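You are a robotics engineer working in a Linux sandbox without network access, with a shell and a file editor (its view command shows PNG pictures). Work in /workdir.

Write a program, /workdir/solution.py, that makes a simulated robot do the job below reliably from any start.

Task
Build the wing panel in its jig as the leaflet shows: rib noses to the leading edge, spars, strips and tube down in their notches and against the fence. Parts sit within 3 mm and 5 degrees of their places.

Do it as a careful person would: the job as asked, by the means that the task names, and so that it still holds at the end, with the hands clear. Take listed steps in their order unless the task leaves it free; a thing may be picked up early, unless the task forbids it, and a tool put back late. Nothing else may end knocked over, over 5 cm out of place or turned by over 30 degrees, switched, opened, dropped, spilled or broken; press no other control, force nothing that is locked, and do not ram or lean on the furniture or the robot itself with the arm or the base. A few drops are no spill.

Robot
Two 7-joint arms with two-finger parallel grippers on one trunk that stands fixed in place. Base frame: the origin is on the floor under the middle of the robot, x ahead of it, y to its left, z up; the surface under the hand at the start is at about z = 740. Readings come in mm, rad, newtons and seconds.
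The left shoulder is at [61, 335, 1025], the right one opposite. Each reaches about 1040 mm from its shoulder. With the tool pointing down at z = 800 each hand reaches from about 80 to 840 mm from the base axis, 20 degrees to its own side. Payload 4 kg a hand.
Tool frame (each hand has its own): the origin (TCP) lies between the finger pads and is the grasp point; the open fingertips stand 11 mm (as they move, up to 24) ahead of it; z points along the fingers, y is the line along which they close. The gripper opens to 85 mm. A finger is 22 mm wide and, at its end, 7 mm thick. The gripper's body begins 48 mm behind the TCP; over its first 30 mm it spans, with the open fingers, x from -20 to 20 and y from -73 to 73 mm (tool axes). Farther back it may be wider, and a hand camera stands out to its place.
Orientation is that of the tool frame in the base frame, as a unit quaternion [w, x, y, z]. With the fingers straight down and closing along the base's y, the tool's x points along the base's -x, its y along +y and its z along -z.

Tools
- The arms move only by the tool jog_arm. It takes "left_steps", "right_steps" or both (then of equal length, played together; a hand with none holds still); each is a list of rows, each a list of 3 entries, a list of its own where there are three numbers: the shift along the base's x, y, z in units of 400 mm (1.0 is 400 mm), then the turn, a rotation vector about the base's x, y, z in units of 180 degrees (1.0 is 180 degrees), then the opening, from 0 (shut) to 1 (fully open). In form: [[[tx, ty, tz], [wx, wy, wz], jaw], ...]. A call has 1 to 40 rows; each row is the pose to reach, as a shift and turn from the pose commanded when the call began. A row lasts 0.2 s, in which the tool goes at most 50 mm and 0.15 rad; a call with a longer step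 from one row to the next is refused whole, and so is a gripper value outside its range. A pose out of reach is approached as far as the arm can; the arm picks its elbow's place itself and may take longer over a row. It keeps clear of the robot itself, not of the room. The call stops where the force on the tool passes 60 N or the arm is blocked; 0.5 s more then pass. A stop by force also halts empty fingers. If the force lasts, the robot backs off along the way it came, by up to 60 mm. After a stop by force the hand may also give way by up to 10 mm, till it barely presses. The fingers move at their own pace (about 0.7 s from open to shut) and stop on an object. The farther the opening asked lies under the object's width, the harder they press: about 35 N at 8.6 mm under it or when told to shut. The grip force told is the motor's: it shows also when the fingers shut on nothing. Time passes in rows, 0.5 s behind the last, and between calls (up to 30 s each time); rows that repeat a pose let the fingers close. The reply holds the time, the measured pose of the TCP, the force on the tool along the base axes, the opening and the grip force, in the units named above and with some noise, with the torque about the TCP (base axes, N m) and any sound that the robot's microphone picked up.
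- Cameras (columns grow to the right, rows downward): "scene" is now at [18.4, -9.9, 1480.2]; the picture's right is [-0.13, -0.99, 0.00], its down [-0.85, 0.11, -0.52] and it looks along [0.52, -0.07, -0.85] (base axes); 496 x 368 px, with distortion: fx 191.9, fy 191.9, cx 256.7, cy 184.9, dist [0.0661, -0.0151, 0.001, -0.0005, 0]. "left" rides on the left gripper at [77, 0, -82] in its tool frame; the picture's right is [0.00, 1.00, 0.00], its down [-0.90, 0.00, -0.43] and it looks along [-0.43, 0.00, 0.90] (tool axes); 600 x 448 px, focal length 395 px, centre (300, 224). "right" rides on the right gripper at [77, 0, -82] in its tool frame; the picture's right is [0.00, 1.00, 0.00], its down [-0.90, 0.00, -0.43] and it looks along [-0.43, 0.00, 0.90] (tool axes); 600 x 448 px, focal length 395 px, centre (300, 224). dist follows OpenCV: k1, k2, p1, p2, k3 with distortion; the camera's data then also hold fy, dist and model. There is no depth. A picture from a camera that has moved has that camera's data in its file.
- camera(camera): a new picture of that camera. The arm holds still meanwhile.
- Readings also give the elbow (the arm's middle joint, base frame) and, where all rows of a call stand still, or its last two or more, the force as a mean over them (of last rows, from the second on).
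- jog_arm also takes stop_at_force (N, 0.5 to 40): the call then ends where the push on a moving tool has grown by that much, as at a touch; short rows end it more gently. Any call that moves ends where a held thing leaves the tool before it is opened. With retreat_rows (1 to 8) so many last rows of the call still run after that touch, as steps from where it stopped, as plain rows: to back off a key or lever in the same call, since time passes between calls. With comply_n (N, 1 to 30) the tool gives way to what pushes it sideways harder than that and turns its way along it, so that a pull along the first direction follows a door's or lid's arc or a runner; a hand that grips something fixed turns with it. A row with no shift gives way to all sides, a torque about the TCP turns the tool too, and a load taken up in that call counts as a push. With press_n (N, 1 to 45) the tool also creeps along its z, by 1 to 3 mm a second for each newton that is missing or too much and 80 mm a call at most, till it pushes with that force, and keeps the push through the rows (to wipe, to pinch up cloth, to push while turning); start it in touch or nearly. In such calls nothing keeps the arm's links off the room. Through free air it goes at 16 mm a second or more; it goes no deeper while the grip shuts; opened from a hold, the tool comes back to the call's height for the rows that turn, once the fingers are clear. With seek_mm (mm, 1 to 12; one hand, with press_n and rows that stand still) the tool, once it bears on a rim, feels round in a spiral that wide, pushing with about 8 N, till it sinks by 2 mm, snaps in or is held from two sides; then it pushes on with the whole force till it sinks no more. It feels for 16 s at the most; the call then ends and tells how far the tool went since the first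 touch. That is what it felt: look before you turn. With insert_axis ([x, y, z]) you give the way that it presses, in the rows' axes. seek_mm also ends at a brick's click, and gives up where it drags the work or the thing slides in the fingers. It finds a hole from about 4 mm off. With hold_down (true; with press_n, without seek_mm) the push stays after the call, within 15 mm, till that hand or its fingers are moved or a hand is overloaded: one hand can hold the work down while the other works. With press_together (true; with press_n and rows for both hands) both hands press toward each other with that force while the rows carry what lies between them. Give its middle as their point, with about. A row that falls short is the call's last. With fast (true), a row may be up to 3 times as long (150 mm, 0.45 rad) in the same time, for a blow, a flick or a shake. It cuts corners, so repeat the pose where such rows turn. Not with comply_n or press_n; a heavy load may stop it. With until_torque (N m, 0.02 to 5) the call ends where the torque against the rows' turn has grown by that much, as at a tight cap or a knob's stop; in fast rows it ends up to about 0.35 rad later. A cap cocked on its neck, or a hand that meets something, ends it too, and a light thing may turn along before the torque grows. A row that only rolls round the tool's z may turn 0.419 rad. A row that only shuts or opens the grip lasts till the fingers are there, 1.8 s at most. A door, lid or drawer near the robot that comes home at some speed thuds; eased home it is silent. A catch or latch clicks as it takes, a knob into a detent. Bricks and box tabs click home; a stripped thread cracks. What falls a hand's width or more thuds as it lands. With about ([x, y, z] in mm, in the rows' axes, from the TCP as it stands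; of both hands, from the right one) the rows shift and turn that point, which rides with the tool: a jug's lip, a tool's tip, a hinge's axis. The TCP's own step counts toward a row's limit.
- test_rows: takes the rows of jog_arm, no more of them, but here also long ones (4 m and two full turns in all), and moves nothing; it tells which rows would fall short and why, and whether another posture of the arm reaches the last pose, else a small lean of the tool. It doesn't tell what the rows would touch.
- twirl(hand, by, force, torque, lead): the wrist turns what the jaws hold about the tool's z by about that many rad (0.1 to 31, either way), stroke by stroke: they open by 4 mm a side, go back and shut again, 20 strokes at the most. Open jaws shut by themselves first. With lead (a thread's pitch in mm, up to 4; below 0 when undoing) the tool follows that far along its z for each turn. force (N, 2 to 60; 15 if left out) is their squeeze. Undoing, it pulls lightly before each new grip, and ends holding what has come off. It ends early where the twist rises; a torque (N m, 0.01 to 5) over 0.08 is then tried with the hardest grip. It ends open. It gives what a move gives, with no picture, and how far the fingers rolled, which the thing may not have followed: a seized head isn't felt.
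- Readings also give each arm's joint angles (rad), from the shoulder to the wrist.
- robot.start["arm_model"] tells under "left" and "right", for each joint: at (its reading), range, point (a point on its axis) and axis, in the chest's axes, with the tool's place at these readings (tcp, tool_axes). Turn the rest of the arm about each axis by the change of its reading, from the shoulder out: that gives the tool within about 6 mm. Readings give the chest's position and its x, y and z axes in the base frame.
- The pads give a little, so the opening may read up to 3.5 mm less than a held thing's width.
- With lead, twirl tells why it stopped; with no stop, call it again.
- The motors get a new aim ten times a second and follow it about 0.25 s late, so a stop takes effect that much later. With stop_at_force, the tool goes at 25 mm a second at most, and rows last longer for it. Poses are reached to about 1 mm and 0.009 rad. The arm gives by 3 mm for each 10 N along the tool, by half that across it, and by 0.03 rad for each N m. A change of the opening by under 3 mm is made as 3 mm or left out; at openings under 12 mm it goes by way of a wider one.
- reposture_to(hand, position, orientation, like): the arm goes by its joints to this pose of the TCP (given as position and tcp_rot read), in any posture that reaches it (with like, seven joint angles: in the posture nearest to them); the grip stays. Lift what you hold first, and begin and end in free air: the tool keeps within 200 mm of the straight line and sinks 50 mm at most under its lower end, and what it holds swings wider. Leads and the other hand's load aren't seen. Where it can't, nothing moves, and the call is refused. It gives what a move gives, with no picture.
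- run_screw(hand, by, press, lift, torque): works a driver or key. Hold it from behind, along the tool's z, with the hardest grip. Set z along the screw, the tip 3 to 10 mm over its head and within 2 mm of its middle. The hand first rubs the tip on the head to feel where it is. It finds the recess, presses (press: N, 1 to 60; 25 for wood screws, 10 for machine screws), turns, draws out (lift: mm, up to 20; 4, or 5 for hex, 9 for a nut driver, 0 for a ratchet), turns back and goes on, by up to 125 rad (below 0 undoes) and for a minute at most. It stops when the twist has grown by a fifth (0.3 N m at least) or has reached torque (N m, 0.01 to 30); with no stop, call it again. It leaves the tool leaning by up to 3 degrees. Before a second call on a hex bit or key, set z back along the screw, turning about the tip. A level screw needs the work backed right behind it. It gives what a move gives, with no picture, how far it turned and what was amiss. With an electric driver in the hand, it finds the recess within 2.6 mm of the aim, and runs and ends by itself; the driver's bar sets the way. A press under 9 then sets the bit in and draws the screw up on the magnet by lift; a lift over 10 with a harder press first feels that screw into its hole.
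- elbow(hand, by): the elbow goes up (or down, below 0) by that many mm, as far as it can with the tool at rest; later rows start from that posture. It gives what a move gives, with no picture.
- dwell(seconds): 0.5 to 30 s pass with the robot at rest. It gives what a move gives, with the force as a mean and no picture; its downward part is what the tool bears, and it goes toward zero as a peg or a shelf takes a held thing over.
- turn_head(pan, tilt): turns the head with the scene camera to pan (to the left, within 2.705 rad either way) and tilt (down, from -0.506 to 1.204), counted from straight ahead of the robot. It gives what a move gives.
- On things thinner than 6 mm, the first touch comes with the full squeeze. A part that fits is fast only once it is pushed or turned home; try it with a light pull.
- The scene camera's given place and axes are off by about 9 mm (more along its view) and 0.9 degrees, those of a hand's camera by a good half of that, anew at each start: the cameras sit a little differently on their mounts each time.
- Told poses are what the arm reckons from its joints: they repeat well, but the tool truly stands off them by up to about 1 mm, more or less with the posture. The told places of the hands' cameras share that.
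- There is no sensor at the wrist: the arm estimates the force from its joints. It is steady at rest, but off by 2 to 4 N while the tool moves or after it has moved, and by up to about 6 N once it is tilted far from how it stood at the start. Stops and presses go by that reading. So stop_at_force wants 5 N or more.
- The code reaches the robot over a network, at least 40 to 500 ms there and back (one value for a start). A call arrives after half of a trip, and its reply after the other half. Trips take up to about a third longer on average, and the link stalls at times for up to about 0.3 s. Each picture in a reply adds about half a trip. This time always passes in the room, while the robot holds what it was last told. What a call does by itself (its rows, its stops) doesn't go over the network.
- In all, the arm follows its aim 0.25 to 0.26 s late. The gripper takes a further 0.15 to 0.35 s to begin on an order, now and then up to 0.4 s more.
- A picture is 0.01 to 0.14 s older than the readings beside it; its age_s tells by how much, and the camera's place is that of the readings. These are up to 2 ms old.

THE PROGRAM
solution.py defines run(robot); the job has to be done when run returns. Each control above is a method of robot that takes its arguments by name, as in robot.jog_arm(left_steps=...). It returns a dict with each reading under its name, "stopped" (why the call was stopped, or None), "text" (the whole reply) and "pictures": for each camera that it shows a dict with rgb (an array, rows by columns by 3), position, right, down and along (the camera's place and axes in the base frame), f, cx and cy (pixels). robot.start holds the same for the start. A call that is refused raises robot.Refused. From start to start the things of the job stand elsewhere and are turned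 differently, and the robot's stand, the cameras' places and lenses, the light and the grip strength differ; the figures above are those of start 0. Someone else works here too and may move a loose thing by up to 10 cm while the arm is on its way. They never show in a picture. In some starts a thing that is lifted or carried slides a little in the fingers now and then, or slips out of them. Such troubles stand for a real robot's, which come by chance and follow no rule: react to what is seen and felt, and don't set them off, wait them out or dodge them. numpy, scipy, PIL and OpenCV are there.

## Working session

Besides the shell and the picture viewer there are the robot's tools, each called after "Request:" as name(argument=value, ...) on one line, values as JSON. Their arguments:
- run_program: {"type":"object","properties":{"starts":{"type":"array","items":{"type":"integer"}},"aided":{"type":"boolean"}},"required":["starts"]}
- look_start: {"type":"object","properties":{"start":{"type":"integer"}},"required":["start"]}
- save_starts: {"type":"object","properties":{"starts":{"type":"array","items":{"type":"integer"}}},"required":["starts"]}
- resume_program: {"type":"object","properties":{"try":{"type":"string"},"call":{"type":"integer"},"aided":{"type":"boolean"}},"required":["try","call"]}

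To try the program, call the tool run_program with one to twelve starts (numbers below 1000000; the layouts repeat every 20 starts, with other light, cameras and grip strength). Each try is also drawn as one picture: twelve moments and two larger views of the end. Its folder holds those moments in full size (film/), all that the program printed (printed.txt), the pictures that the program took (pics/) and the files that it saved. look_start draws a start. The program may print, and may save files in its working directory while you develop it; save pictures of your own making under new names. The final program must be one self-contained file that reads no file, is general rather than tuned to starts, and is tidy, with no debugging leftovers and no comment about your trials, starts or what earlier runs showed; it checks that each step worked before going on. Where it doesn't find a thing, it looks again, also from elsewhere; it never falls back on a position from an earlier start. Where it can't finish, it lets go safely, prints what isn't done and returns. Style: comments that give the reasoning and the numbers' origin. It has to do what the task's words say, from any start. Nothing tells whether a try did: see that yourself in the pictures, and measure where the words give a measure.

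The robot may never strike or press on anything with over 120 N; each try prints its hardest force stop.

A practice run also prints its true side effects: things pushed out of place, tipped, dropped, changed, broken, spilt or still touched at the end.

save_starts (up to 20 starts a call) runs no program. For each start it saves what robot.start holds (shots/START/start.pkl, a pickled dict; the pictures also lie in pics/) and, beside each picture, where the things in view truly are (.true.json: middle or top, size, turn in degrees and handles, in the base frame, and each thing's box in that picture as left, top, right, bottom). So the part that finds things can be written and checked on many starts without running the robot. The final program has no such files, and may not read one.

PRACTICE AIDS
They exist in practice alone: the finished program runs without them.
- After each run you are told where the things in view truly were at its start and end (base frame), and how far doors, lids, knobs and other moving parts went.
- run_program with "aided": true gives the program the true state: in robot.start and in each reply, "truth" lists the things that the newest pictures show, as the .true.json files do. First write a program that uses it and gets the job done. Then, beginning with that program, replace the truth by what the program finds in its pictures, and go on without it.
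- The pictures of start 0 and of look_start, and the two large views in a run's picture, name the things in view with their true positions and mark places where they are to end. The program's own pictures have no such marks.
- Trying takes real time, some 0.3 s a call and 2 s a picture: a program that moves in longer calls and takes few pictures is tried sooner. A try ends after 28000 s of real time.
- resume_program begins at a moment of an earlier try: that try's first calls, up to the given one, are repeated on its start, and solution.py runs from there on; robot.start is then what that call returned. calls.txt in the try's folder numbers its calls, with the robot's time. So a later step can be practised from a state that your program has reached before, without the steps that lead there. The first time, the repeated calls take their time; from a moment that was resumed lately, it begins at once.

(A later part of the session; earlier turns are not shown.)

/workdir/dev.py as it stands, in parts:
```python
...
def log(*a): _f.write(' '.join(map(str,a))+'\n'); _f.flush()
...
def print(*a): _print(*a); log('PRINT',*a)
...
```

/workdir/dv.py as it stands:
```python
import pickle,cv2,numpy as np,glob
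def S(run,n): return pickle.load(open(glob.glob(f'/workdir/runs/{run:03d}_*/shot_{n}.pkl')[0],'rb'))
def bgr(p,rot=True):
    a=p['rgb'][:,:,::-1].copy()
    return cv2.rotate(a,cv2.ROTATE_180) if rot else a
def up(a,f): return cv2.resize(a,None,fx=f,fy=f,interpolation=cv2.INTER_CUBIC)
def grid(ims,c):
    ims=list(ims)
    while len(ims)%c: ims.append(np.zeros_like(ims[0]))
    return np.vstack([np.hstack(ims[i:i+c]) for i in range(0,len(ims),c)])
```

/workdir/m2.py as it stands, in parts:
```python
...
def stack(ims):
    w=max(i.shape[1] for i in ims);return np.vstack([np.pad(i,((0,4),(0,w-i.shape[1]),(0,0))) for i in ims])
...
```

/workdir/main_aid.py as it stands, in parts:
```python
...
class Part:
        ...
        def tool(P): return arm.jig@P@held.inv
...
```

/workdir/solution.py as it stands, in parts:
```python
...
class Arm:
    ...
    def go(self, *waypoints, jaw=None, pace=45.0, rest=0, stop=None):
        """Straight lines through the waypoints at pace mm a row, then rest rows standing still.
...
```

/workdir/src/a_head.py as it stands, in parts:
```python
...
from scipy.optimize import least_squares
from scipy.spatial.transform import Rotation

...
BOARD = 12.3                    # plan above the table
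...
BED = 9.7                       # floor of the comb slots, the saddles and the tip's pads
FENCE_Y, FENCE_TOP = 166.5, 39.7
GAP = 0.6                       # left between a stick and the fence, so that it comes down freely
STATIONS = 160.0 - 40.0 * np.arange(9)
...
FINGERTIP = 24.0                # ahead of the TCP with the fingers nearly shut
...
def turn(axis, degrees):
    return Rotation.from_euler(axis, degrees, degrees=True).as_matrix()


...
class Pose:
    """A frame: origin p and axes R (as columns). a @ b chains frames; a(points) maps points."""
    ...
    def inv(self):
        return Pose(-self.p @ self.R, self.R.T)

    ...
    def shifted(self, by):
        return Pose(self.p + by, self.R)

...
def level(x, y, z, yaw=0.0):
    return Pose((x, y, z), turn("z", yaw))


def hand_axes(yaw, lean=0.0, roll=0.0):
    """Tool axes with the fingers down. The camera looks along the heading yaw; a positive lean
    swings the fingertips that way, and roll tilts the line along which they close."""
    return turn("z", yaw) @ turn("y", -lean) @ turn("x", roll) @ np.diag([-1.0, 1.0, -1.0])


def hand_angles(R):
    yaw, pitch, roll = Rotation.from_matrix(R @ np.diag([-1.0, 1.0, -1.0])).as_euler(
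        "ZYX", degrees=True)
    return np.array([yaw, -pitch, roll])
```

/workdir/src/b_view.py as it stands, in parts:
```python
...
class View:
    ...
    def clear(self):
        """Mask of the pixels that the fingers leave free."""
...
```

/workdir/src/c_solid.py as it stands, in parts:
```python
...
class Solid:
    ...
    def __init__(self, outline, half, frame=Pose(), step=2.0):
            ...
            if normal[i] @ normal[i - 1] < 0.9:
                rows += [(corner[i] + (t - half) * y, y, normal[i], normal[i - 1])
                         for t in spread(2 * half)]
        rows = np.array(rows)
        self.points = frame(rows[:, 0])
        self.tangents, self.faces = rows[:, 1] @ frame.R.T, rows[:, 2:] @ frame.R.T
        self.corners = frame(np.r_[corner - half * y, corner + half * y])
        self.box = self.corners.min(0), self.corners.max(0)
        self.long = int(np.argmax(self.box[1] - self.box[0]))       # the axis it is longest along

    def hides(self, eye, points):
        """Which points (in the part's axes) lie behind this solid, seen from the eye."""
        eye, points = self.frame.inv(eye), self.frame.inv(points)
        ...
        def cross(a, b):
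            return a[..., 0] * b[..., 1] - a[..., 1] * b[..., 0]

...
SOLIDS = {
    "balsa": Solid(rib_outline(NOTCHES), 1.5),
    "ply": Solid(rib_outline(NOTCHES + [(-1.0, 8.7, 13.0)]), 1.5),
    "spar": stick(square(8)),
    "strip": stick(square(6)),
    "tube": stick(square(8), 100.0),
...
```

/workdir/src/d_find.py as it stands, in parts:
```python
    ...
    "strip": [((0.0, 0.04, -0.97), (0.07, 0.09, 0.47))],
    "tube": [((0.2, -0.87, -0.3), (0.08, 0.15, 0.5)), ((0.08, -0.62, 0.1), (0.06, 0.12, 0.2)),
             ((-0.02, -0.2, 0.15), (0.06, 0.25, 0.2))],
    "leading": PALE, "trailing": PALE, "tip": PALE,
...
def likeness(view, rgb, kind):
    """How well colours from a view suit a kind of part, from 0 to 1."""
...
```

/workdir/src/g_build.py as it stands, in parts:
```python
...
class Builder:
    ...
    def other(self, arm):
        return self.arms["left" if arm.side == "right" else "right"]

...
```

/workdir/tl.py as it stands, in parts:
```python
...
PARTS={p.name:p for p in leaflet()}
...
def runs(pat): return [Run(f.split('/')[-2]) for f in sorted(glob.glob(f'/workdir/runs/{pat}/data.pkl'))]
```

View /workdir/v/a.png

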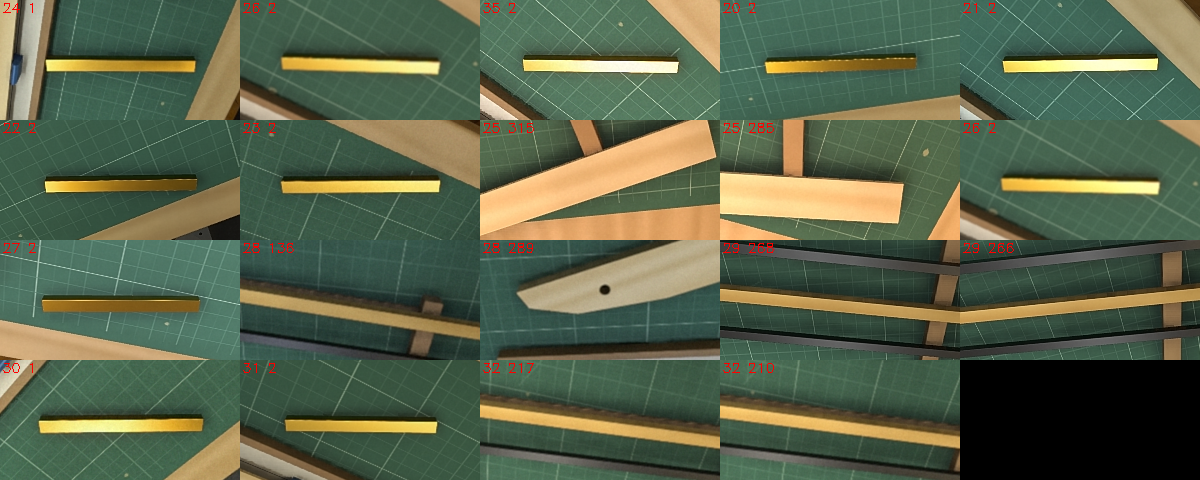

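```bash
cd /workdir
python - <<'E'
from tl import *
print(cv2.__version__, hasattr(cv2,'createLineSegmentDetector'))
W={}
for r in runs('018_*'):
    for c in r.calls:
        if c['call']=='jog_arm' and c['step']=='measure':
            p=PARTS[c['part']]; W.setdefault(p.kind,[]).append(c['rep'][p.stock.side+'_width'])
    if r.name[-2:] in('23','29'):
        for c in r.calls:
            if c['part']=='wing tip' and c['step'] in('insert','pick') and c['call']=='jog_arm' and (c['step']=='insert' or len(c['kw']['right_steps'])==2):
                rep=c['rep']; w,x,y,z=rep['right_tcp_rot']
                print(r.name,c['n'],c['step'],len(c['kw']['right_steps']),np.round(rep['right_position']),hand_angles(Rotation.from_quat((x,y,z,w)).as_matrix()).round(),np.degrees(rep['right_joint angles']).round(),rep['stopped'])
for k,v in W.items(): print(k,np.percentile(v,[0,5,50,95,100]))
s=pickle.load(open('shots/0/start.pkl','rb')); print(np.degrees(s['arm_model']['right']['range']).round().tolist())
E
```

```text
4.12.0 True
018_start23 430 pick 2 [378. -84. 800.] [-112.   -0.    0.] [-128.  -36. -155.  114.  -25.   36.   58.] None
018_start23 434 pick 2 [378. -84. 845.] [-112.   -0.    0.] [-122.  -32. -147.  111.  -24.   44.   57.] None
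018_start23 435 insert 14 [ 489. -279.  844.] [-4.  0. -0.] [-173.  -31. -176.  106.   -3.   43.  175.] None
018_start23 451 pick 2 [378. -84. 800.] [-111.   -0.   -0.] [-114.  -41. -134.  113.  -43.   44.   75.] None
018_start23 455 pick 2 [377. -84. 844.] [-111.   -0.    0.] [-111.  -37. -130.  111.  -37.   50.   70.] None
018_start23 456 insert 14 [ 489. -279.  844.] [-4.  0. -1.] [-173.  -31. -175.  106.   -3.   43.  175.] None
018_start23 472 pick 2 [377. -84. 800.] [-110.   -0.   -0.] [-114.  -42. -133.  113.  -44.   45.   77.] None
018_start23 476 pick 2 [377. -83. 844.] [-110.   -0.   -0.] [-110.  -38. -127.  111.  -39.   51.   73.] None
018_start23 477 insert 14 [ 489. -278.  844.] [-4. -1. -1.] [-173.  -32. -175.  105.   -3.   44.  175.] None
018_start29 473 pick 2 [ 433. -151.  798.] [-122.    0.   -0.] [-137.  -38. -150.  111.  -29.   39.   63.] None
018_start29 474 pick 2 [ 433. -152.  799.] [-122.   -0.    0.] [-137.  -38. -150.  111.  -29.   39.   63.] None
018_start29 478 pick 2 [ 433. -152.  843.] [-122.   -0.    0.] [-134.  -33. -146.  109.  -25.   46.   60.] None
018_start29 479 insert 16 [ 539. -280.  843.] [-4.  0. -1.] [-173.  -36. -175.   96.   -3.   48.  176.] None
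018_start29 495 pick 2 [ 434. -153.  798.] [-122.    0.    0.] [-126.  -43. -133.  111.  -44.   46.   77.] None
018_start29 496 pick 2 [ 434. -152.  798.] [-122.    0.    0.] [-126.  -43. -133.  111.  -44.   46.   77.] None
018_start29 500 pick 2 [ 434. -152.  843.] [-122.    0.    0.] [-123.  -39. -128.  108.  -39.   52.   72.] None
018_start29 501 insert 16 [ 539. -280.  843.] [-4.  0. -1.] [-173.  -36. -175.   96.   -3.   47.  175.] None
018_start29 517 pick 2 [ 434. -152.  798.] [-121.   -0.    0.] [-126.  -43. -133.  111.  -45.   46.   78.] None
018_start29 521 pick 2 [ 434. -152.  843.] [-121.    0.    0.] [-123.  -39. -128.  108.  -39.   52.   73.] None
018_start29 522 insert 16 [ 539. -279.  843.] [-4.  0. -1.] [-173.  -36. -176.   96.   -3.   48.  175.] None
spar [7.9 7.9 8.  8.1 8.1]
ply [2.7 2.7 2.9 3.2 3.2]
balsa [2.7 2.7 3.2 3.2 3.2]
leading [11.9  11.9  12.   12.03 12.2 ]
trailing [24.7 24.7 24.8 24.9 24.9]
tube [8.  8.  8.  8.1 8.1]
tip [26.4  26.4  27.05 27.4  27.4 ]
strip [5.9 5.9 6.  6.1 6.1]
[[-175.0, 175.0], [-126.0, 126.0], [-175.0, 175.0], [2.0, 145.0], [-175.0, 175.0], [-117.0, 117.0], [-175.0, 175.0]]
```

```bash
cd /workdir && rm -rf src_v1 && cp -r src src_v1 && python - <<'E'
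import re
def sub(f,a,b,n=1):
    s=open(f).read(); assert s.count(a)>=1,(f,a); open(f,'w').write(s.replace(a,b) if n==0 else s.replace(a,b,n))
sub('src/a_head.py','from scipy.spatial.transform','from scipy.spatial import cKDTree\nfrom scipy.spatial.transform')
sub('src/d_find.py','''[((0.2, -0.87, -0.3), (0.08, 0.15, 0.5)), ((0.08, -0.62, 0.1), (0.06, 0.12, 0.2)),
             ((-0.02, -0.2, 0.15), (0.06, 0.25, 0.2))],''','''[((0.27, -1.1, -0.7), (0.06, 0.15, 0.35)), ((0.2, -0.87, -0.3), (0.08, 0.15, 0.5)),
             ((0.08, -0.62, 0.1), (0.06, 0.12, 0.2)), ((-0.02, -0.2, 0.15), (0.06, 0.25, 0.2))],''')
sub('src/c_solid.py','''        self.long = int(np.argmax(self.box[1] - self.box[0]))       # the axis it is longest along
''','''        self.long = int(np.argmax(self.box[1] - self.box[0]))       # the axis it is longest along
        # At its middle, with x along it.
        self.spine = Pose(np.mean(self.box, 0), turn("z", 90 if self.long else 180))
''')
E
cat > src/d_stray.py <<'E'


# ---------------------------------------------------------------------------------------------
# Finding a part that has fallen and may lie anyhow, from several views.
# ---------------------------------------------------------------------------------------------
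class Clues:
    """Where a view shows the outline of something that has a kind's colour: a map for each of 16
    directions that the outline may face."""

    def __init__(self, view, kind):
        self.view = view
        down, right = np.gradient(cv2.GaussianBlur(view.tone, (0, 0), 0.8), axis=(0, 1))
        like = cv2.GaussianBlur(likeness(view, view.rgb, kind), (0, 0), 0.7)
        maps = []
        for angle in np.arange(16) * np.pi / 8:
            c, s = np.cos(angle), np.sin(angle)
            edge = (np.linalg.norm(c * right + s * down, axis=2)
                    - 2 * np.linalg.norm(c * down - s * right, axis=2))
            inside, outside = (np.roll(like, (round(k * s), round(k * c)), (0, 1)) for k in (2, -2))
            clue = np.clip(edge / 0.03, 0, 1) * (0.3 + 0.7 * inside) * (1 - 0.3 * outside)
            maps.append(cv2.GaussianBlur(clue, (0, 0), 0.8))
        # What cannot be seen speaks neither for nor against a part.
        seen = np.pad(view.clear()[3:-3, 3:-3], 3)
        self.maps = np.where(seen, maps, 0.25).astype(np.float32)

    def at(self, points, normals):
        """The clues at points for outlines that face along normals, both in the camera's axes."""
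        uv = self.view.f * points[..., :2] / points[..., 2:] + self.view.centre
        u, v = (np.clip(np.rint(uv[..., k]), 0, self.maps.shape[2 - k] - 1).astype(int)
                for k in (0, 1))
        facing = np.rint(np.arctan2(normals[..., 1], normals[..., 0]) * 8 / np.pi).astype(int)
        return self.maps[facing % 16, v, u]

    def along(self, a, b):
        """The mean clue on the lines from the points a to the points b, on their better side."""
        a, b = (self.view.camera.inv(end)[:, None] for end in (a, b))
        points, normals = a + (b - a) * np.linspace(0.05, 0.95, 8)[:, None], np.cross(a, b)
        return np.maximum(self.at(points, normals).mean(1), self.at(points, -normals).mean(1))

    def rate(self, solid, R, p):
        """The mean clue on the solid's outline, for many poses (axes R, origins p) at once."""
        some = slice(None, None, len(solid.points) // 90 | 1)
        points, tangents, faces = solid.points[some], solid.tangents[some], solid.faces[some]
        eyes = ((self.view.camera.p - p)[:, None] @ R)[:, 0]
        # The outline runs where one face turns toward the eye and the other away.
        front, back = (eyes @ faces[:, k].T > (points * faces[:, k]).sum(1) for k in (0, 1))
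        pose, edge = np.nonzero(front != back)
        sight = points[edge] - eyes[pose]
        normals = np.cross(sight, tangents[edge])
        normals *= np.sign((normals * faces.sum(1)[edge]).sum(1, keepdims=True))
        seen = np.stack([sight, normals], 1) @ (R.transpose(0, 2, 1) @ self.view.camera.R)[pose]
        return np.bincount(pose, self.at(seen[:, 0], seen[:, 1])) / np.bincount(pose)


def straight_edges(clues, count=120):
    """Straight edges of the right colour in space, as pairs of ends: each one that a view shows
    is set at the heights at which the other views show it too."""
    heights = np.arange(-BOARD, 65, 1.5)
    heights = np.stack(np.meshgrid(heights, heights), -1).reshape(-1, 2, 1)
    found = []
    for clue in clues:
        view = clue.view
        # Wood stands out from the mat in red, and from the plan in blue.
        for channel in (0, 2):
            segments = cv2.createLineSegmentDetector().detect(
                np.ascontiguousarray(view.rgb[..., channel], np.uint8))[0]
            for uv in () if segments is None else segments.reshape(-1, 2, 2):
                length = np.linalg.norm(uv[1] - uv[0])
                rays = np.c_[(uv - view.centre) / view.f, (1, 1)] @ view.camera.R.T
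                if length < 18 or clue.along(*(view.camera.p + rays[:, None]))[0] < 0.45:
                    continue
                a, b = np.moveaxis(view.camera.p + rays * (heights - view.camera.p[2]) / rays[:, 2:],
                                   1, 0)
                lying = np.abs(b - a)[:, 2] < 0.6 * np.linalg.norm(b - a, axis=1)
                a, b = a[lying], b[lying]
                score = np.mean([other.along(a, b) for other in clues], 0)
                best = score.argmax()
                found.append((score[best] + 0.1 * np.log(length), a[best], b[best]))
    edges = []
    for _, a, b in sorted(found, key=lambda edge: -edge[0]):
        if len(edges) < count and all(
                np.linalg.norm(np.cross([a - c, b - c], d - c), axis=1).max()
                > 1.5 * np.linalg.norm(d - c) for c, d in edges):
            edges.append((a, b))
    return edges


def find_strays(views, kind, known):
    """Parts of a kind in any pose, as (score, pose), best first; known are points on things that
    do not count."""
    solid, random = SOLIDS[kind], np.random.default_rng(0)
    clues = [Clues(view, kind) for view in views]

    def rate(R, p):
        sunk = (R[:, 2] @ solid.corners.T).min(1) + p[:, 2] < -BOARD - 4
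        return np.mean([clue.rate(solid, R, p) for clue in clues], 0) - sunk

    # Lay a point of one of the solid's long edges on each edge found, at any roll about it.
    frames = np.stack([solid.tangents, solid.faces[:, 0],
                       np.cross(solid.tangents, solid.faces[:, 0])], 1)
    lengthwise = np.flatnonzero(np.abs(solid.tangents[:, solid.long]) > 0.95)
    seeds = []
    for a, b in straight_edges(clues):
        rows = random.choice(lengthwise, 1500)
        spins = np.c_[random.choice((0, 180), 1500), random.uniform(0, 360, 1500)]
        R = (Rotation.align_vectors([b - a], [(1, 0, 0)])[0]
             * Rotation.from_euler("zx", spins, degrees=True)).as_matrix() @ frames[rows]
        p = (a + b) / 2 - (R @ solid.points[rows, :, None])[..., 0]
        score = rate(R, p)
        seeds += [(score[k], Pose(p[k], R[k])) for k in np.argsort(score)[-2:]]
    # Then let the best of them climb, by random steps that get smaller.
    climbed = []
    tilt = np.degrees(2 / solid.box[1][solid.long])
    for score, pose in sorted(seeds, key=lambda seed: -seed[0])[:100]:
        for size in np.geomspace(1, 0.2, 14):
            steps = random.normal(size=(70, 6)) * (random.random((70, 6)) < 0.4)
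            steps *= size * np.array([10, 2, 2, 12, tilt, tilt])
            spine = pose @ solid.spine
            R = spine.R @ Rotation.from_rotvec(steps[:, 3:], degrees=True).as_matrix()
            R = R @ solid.spine.R.T
            p = spine(steps[:, :3]) - R @ solid.spine.p
            scores = rate(R, p)
            if scores.max() > score:
                score, pose = scores.max(), Pose(p[scores.argmax()], R[scores.argmax()])
        climbed.append((float(score), pose))
    # Two things cannot be in one place.
    found, taken = [], np.r_[known, [(0, 0, -1000.0)]]
    for score, pose in sorted(climbed, key=lambda seed: -seed[0]):
        if (cKDTree(taken).query(pose(solid.points))[0] < 4).mean() < 0.3:
            found.append((score, pose))
            taken = np.r_[taken, pose(solid.points)]
    return found
E
cat > src/f_parts.py <<'E'


# ---------------------------------------------------------------------------------------------
# The leaflet's steps.
# ---------------------------------------------------------------------------------------------
class Stock:
    """Where a kind of part is laid out: the hand on that side, the middle and half size of the
    area, the height above the table, and the turns in which the parts usually lie."""

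    def __init__(self, side, middle, half, rest, angles):
        self.side, self.half, self.angles = side, np.array(half, float), angles
        self.middle = np.array([*middle, rest - BOARD])


RACK = Stock("right", (-20, -380), (200, 200), 15.3, np.arange(-45, 46, 2))
RAILS = Stock("left", (0, 330), (190, 170), 12.3, np.arange(60, 121, 1))
STOCKS = {"ply": RACK, "balsa": RACK, "spar": RAILS, "strip": RAILS, "leading": RAILS,
          "trailing": RAILS,
          "tube": Stock("left", (-190, 60), (140, 330), 0, np.arange(0, 180, 3)),
          "tip": Stock("right", (-190, -160), (140, 330), 0, np.arange(0, 360, 3))}


class Part:
    """A part and how to handle it. place is its pose in the jig. The fingers may take it at any
    of the spots along it, best first, their tips coming down to toe above its underside. In the
    jig the tips have to stay above floor; if need be the part slides the rest."""

    def __init__(self, name, kind, place, spots, toe, floor=2.0):
        self.name, self.kind, self.place = name, kind, place
        self.spots, self.toe, self.floor = spots, toe, floor
        self.solid, self.stock = SOLIDS[kind], STOCKS[kind]
        self.stick, self.rib = self.solid.long == 1, kind in ("ply", "balsa")
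        # The ways to lay it in one place, rolled and end for end, and those that look the same.
        spine, corners = self.solid.spine, self.solid.corners
        self.variants = [spine @ Pose(R=turn("zx", (about, roll))) @ spine.inv
                         for roll in (0, 90, 180, 270) for about in (0, 180)]
        self.symmetries = [variant for variant in self.variants
                           if cKDTree(corners).query(variant(corners))[0].max() < 0.1]
        self.keyed = len(self.symmetries) < len(self.variants)

    def doubt(self, along=0.0, across=0.0, up=0.0, roll=0.0, pitch=0.0, yaw=0.0, side=0):
        """Freedoms for fit_solid, named as the part lies with that side up."""
        axes = np.abs(np.rint(self.solid.spine.R @ turn("x", side)))
        return np.r_[axes @ (along, across, up), axes @ (roll, pitch, yaw)]

    def heading(self, pose):
        return (pose @ self.solid.spine).yaw

    def distance(self, a, b):
        """How far the corner that moves most lies apart in two poses."""
        corners = self.solid.corners
        return min(np.linalg.norm((a @ same)(corners) - b(corners), axis=1).max()
                   for same in self.symmetries)

    def in_stock(self, pose):
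        """Whether it rests as it was laid out."""
        return any((pose @ same).R[2, 2] > 0.96 and abs((pose @ same).p[2] - self.stock.middle[2]) < 3
                   for same in self.symmetries)


class Grip:
    """A way to hold a part: at a spot along it, from its top (side 0) or from so many degrees
    round it. With hand 180 the camera is on the other side; lean and roll tilt the hand."""

    def __init__(self, part, spot, side=0, hand=0, lean=0, roll=0):
        self.side, self.upright = side, side == 0 and spot in part.spots
        frame = Pose(spot * np.eye(3)[part.solid.long], part.solid.spine.R @ turn("x", side))
        section = frame.inv(part.solid.points)
        section = section[np.abs(section[:, 0]) < 11]
        low, high = section.min(0), section.max(0)
        _, self.width, height = high - low
        # Slanted faces, as the tip has, need more room.
        self.opening = self.width + (14 if part.kind == "tip" else 9) + 0.45 * abs(roll)
        toe = part.toe if side == 0 else max(height - 13, -3)
        # How much higher the fingers may stay if they meet something.
        self.spare = height - toe - min(5, height / 2)
        axes = turn("x", roll) @ hand_axes(hand, lean)
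        # The pad's middle, 9 mm behind its tip, is at the spot and its lowest corner at toe.
        pad = np.array([0, (low[1] + high[1]) / 2,
                        low[2] + toe + 11 * abs(axes[2, 0]) - 9 * axes[2, 2]])
        self.point, self.up = frame(pad), frame.R @ turn("x", roll)[:, 2]
        self.tool = frame @ Pose(pad - (FINGERTIP - 9) * axes[:, 2], axes)
        # Where the fingertips are clear of any part, and well back from there.
        self.over = self.tool.shifted(32 * self.up)
        self.away = self.over @ Pose((0, 0, -70))

    def clears(self, other):
        """Whether two hands can hold the part with these grips at once, and come and go."""
        pairs = [(self.tool, other.tool), (self.over, other.tool), (self.tool, other.over)]
        return not any(inside((b.inv @ a)(hand_points(self.opening)), hand_boxes(other.opening), 10)
                       for a, b in pairs)


def leaflet():
    """The parts in the leaflet's order."""
    y = FENCE_Y - 165.0 - GAP
    bays = [20, 60, -20, -60]       # midway between two ribs, and near a stick's middle
    crest = [13, 38, -12]           # where a rib is high and has no notch
    # The fence stands 5 mm from the first rib and the last rib 5 mm from the tip, too near for a
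    # finger: it stays above them. The tip is held at its rear, where that rib is lowest. The
    # finger at the lower spar thickens upward and would meet the front comb.
    return ([Part("lower spar", "spar", level(27, y, BED), bays, 1.0, floor=14.5),
             Part("rib 1", "ply", level(0, STATIONS[0], BED), crest, 16.5, floor=FENCE_TOP + 1)]
            + [Part(f"rib {k + 1}", "ply" if k < 3 else "balsa", level(0, STATIONS[k], BED),
                    crest, 14.0) for k in range(1, 9)]
            + [Part("leading edge", "leading", level(81.5, y, BED), bays, 0.0),
               Part("trailing edge", "trailing", level(-88, y, BED), bays, -4.0),
               Part("joiner tube", "tube", level(-1, y + 115, BED + 13), [-16, 24], -1.0),
               Part("wing tip", "tip", level(0, -181.5, BED), [-64], 3.5, floor=26.0),
               Part("top spar", "spar", level(27, y, BED + 19.7), bays, -3.0),
               Part("front strip", "strip", level(55, y, BED + 17.3), bays, -3.0),
               Part("rear strip", "strip", level(-38, y, BED + 13.3), bays, -3.0)])
E
grep -h "fit seated" runs/018_*/log.txt | python -c "
import sys,re,numpy as np
R=[]
for l in sys.stdin:
    g=re.findall(r'\[([^\]]*)\]',l); R.append(list(map(float,g[1].split()))+list(map(float,g[2].split())))
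R=np.array(R); np.set_printoptions(precision=2,suppress=True)
print(len(R)); print(np.percentile(R,[0,2,5,50,95,98,100],axis=0))"
```

```text
195
[[ -0.9   -3.75 -13.03  -0.42  -0.56   0.     0.32   0.33]
 [ -0.77  -2.33  -5.16  -0.26  -0.24   0.     0.35   0.42]
 [ -0.69  -2.01  -1.25  -0.19  -0.19   0.     0.44   0.47]
 [  0.     0.    -0.13   0.     0.     0.     0.69   0.64]
 [  0.42   0.     1.18   0.25   0.36   0.     0.87   0.92]
 [  0.55   0.2    2.94   0.35   2.82   0.     0.9    0.96]
 [  0.92   3.83   3.62   3.99   3.97   0.     0.94   0.99]]
```

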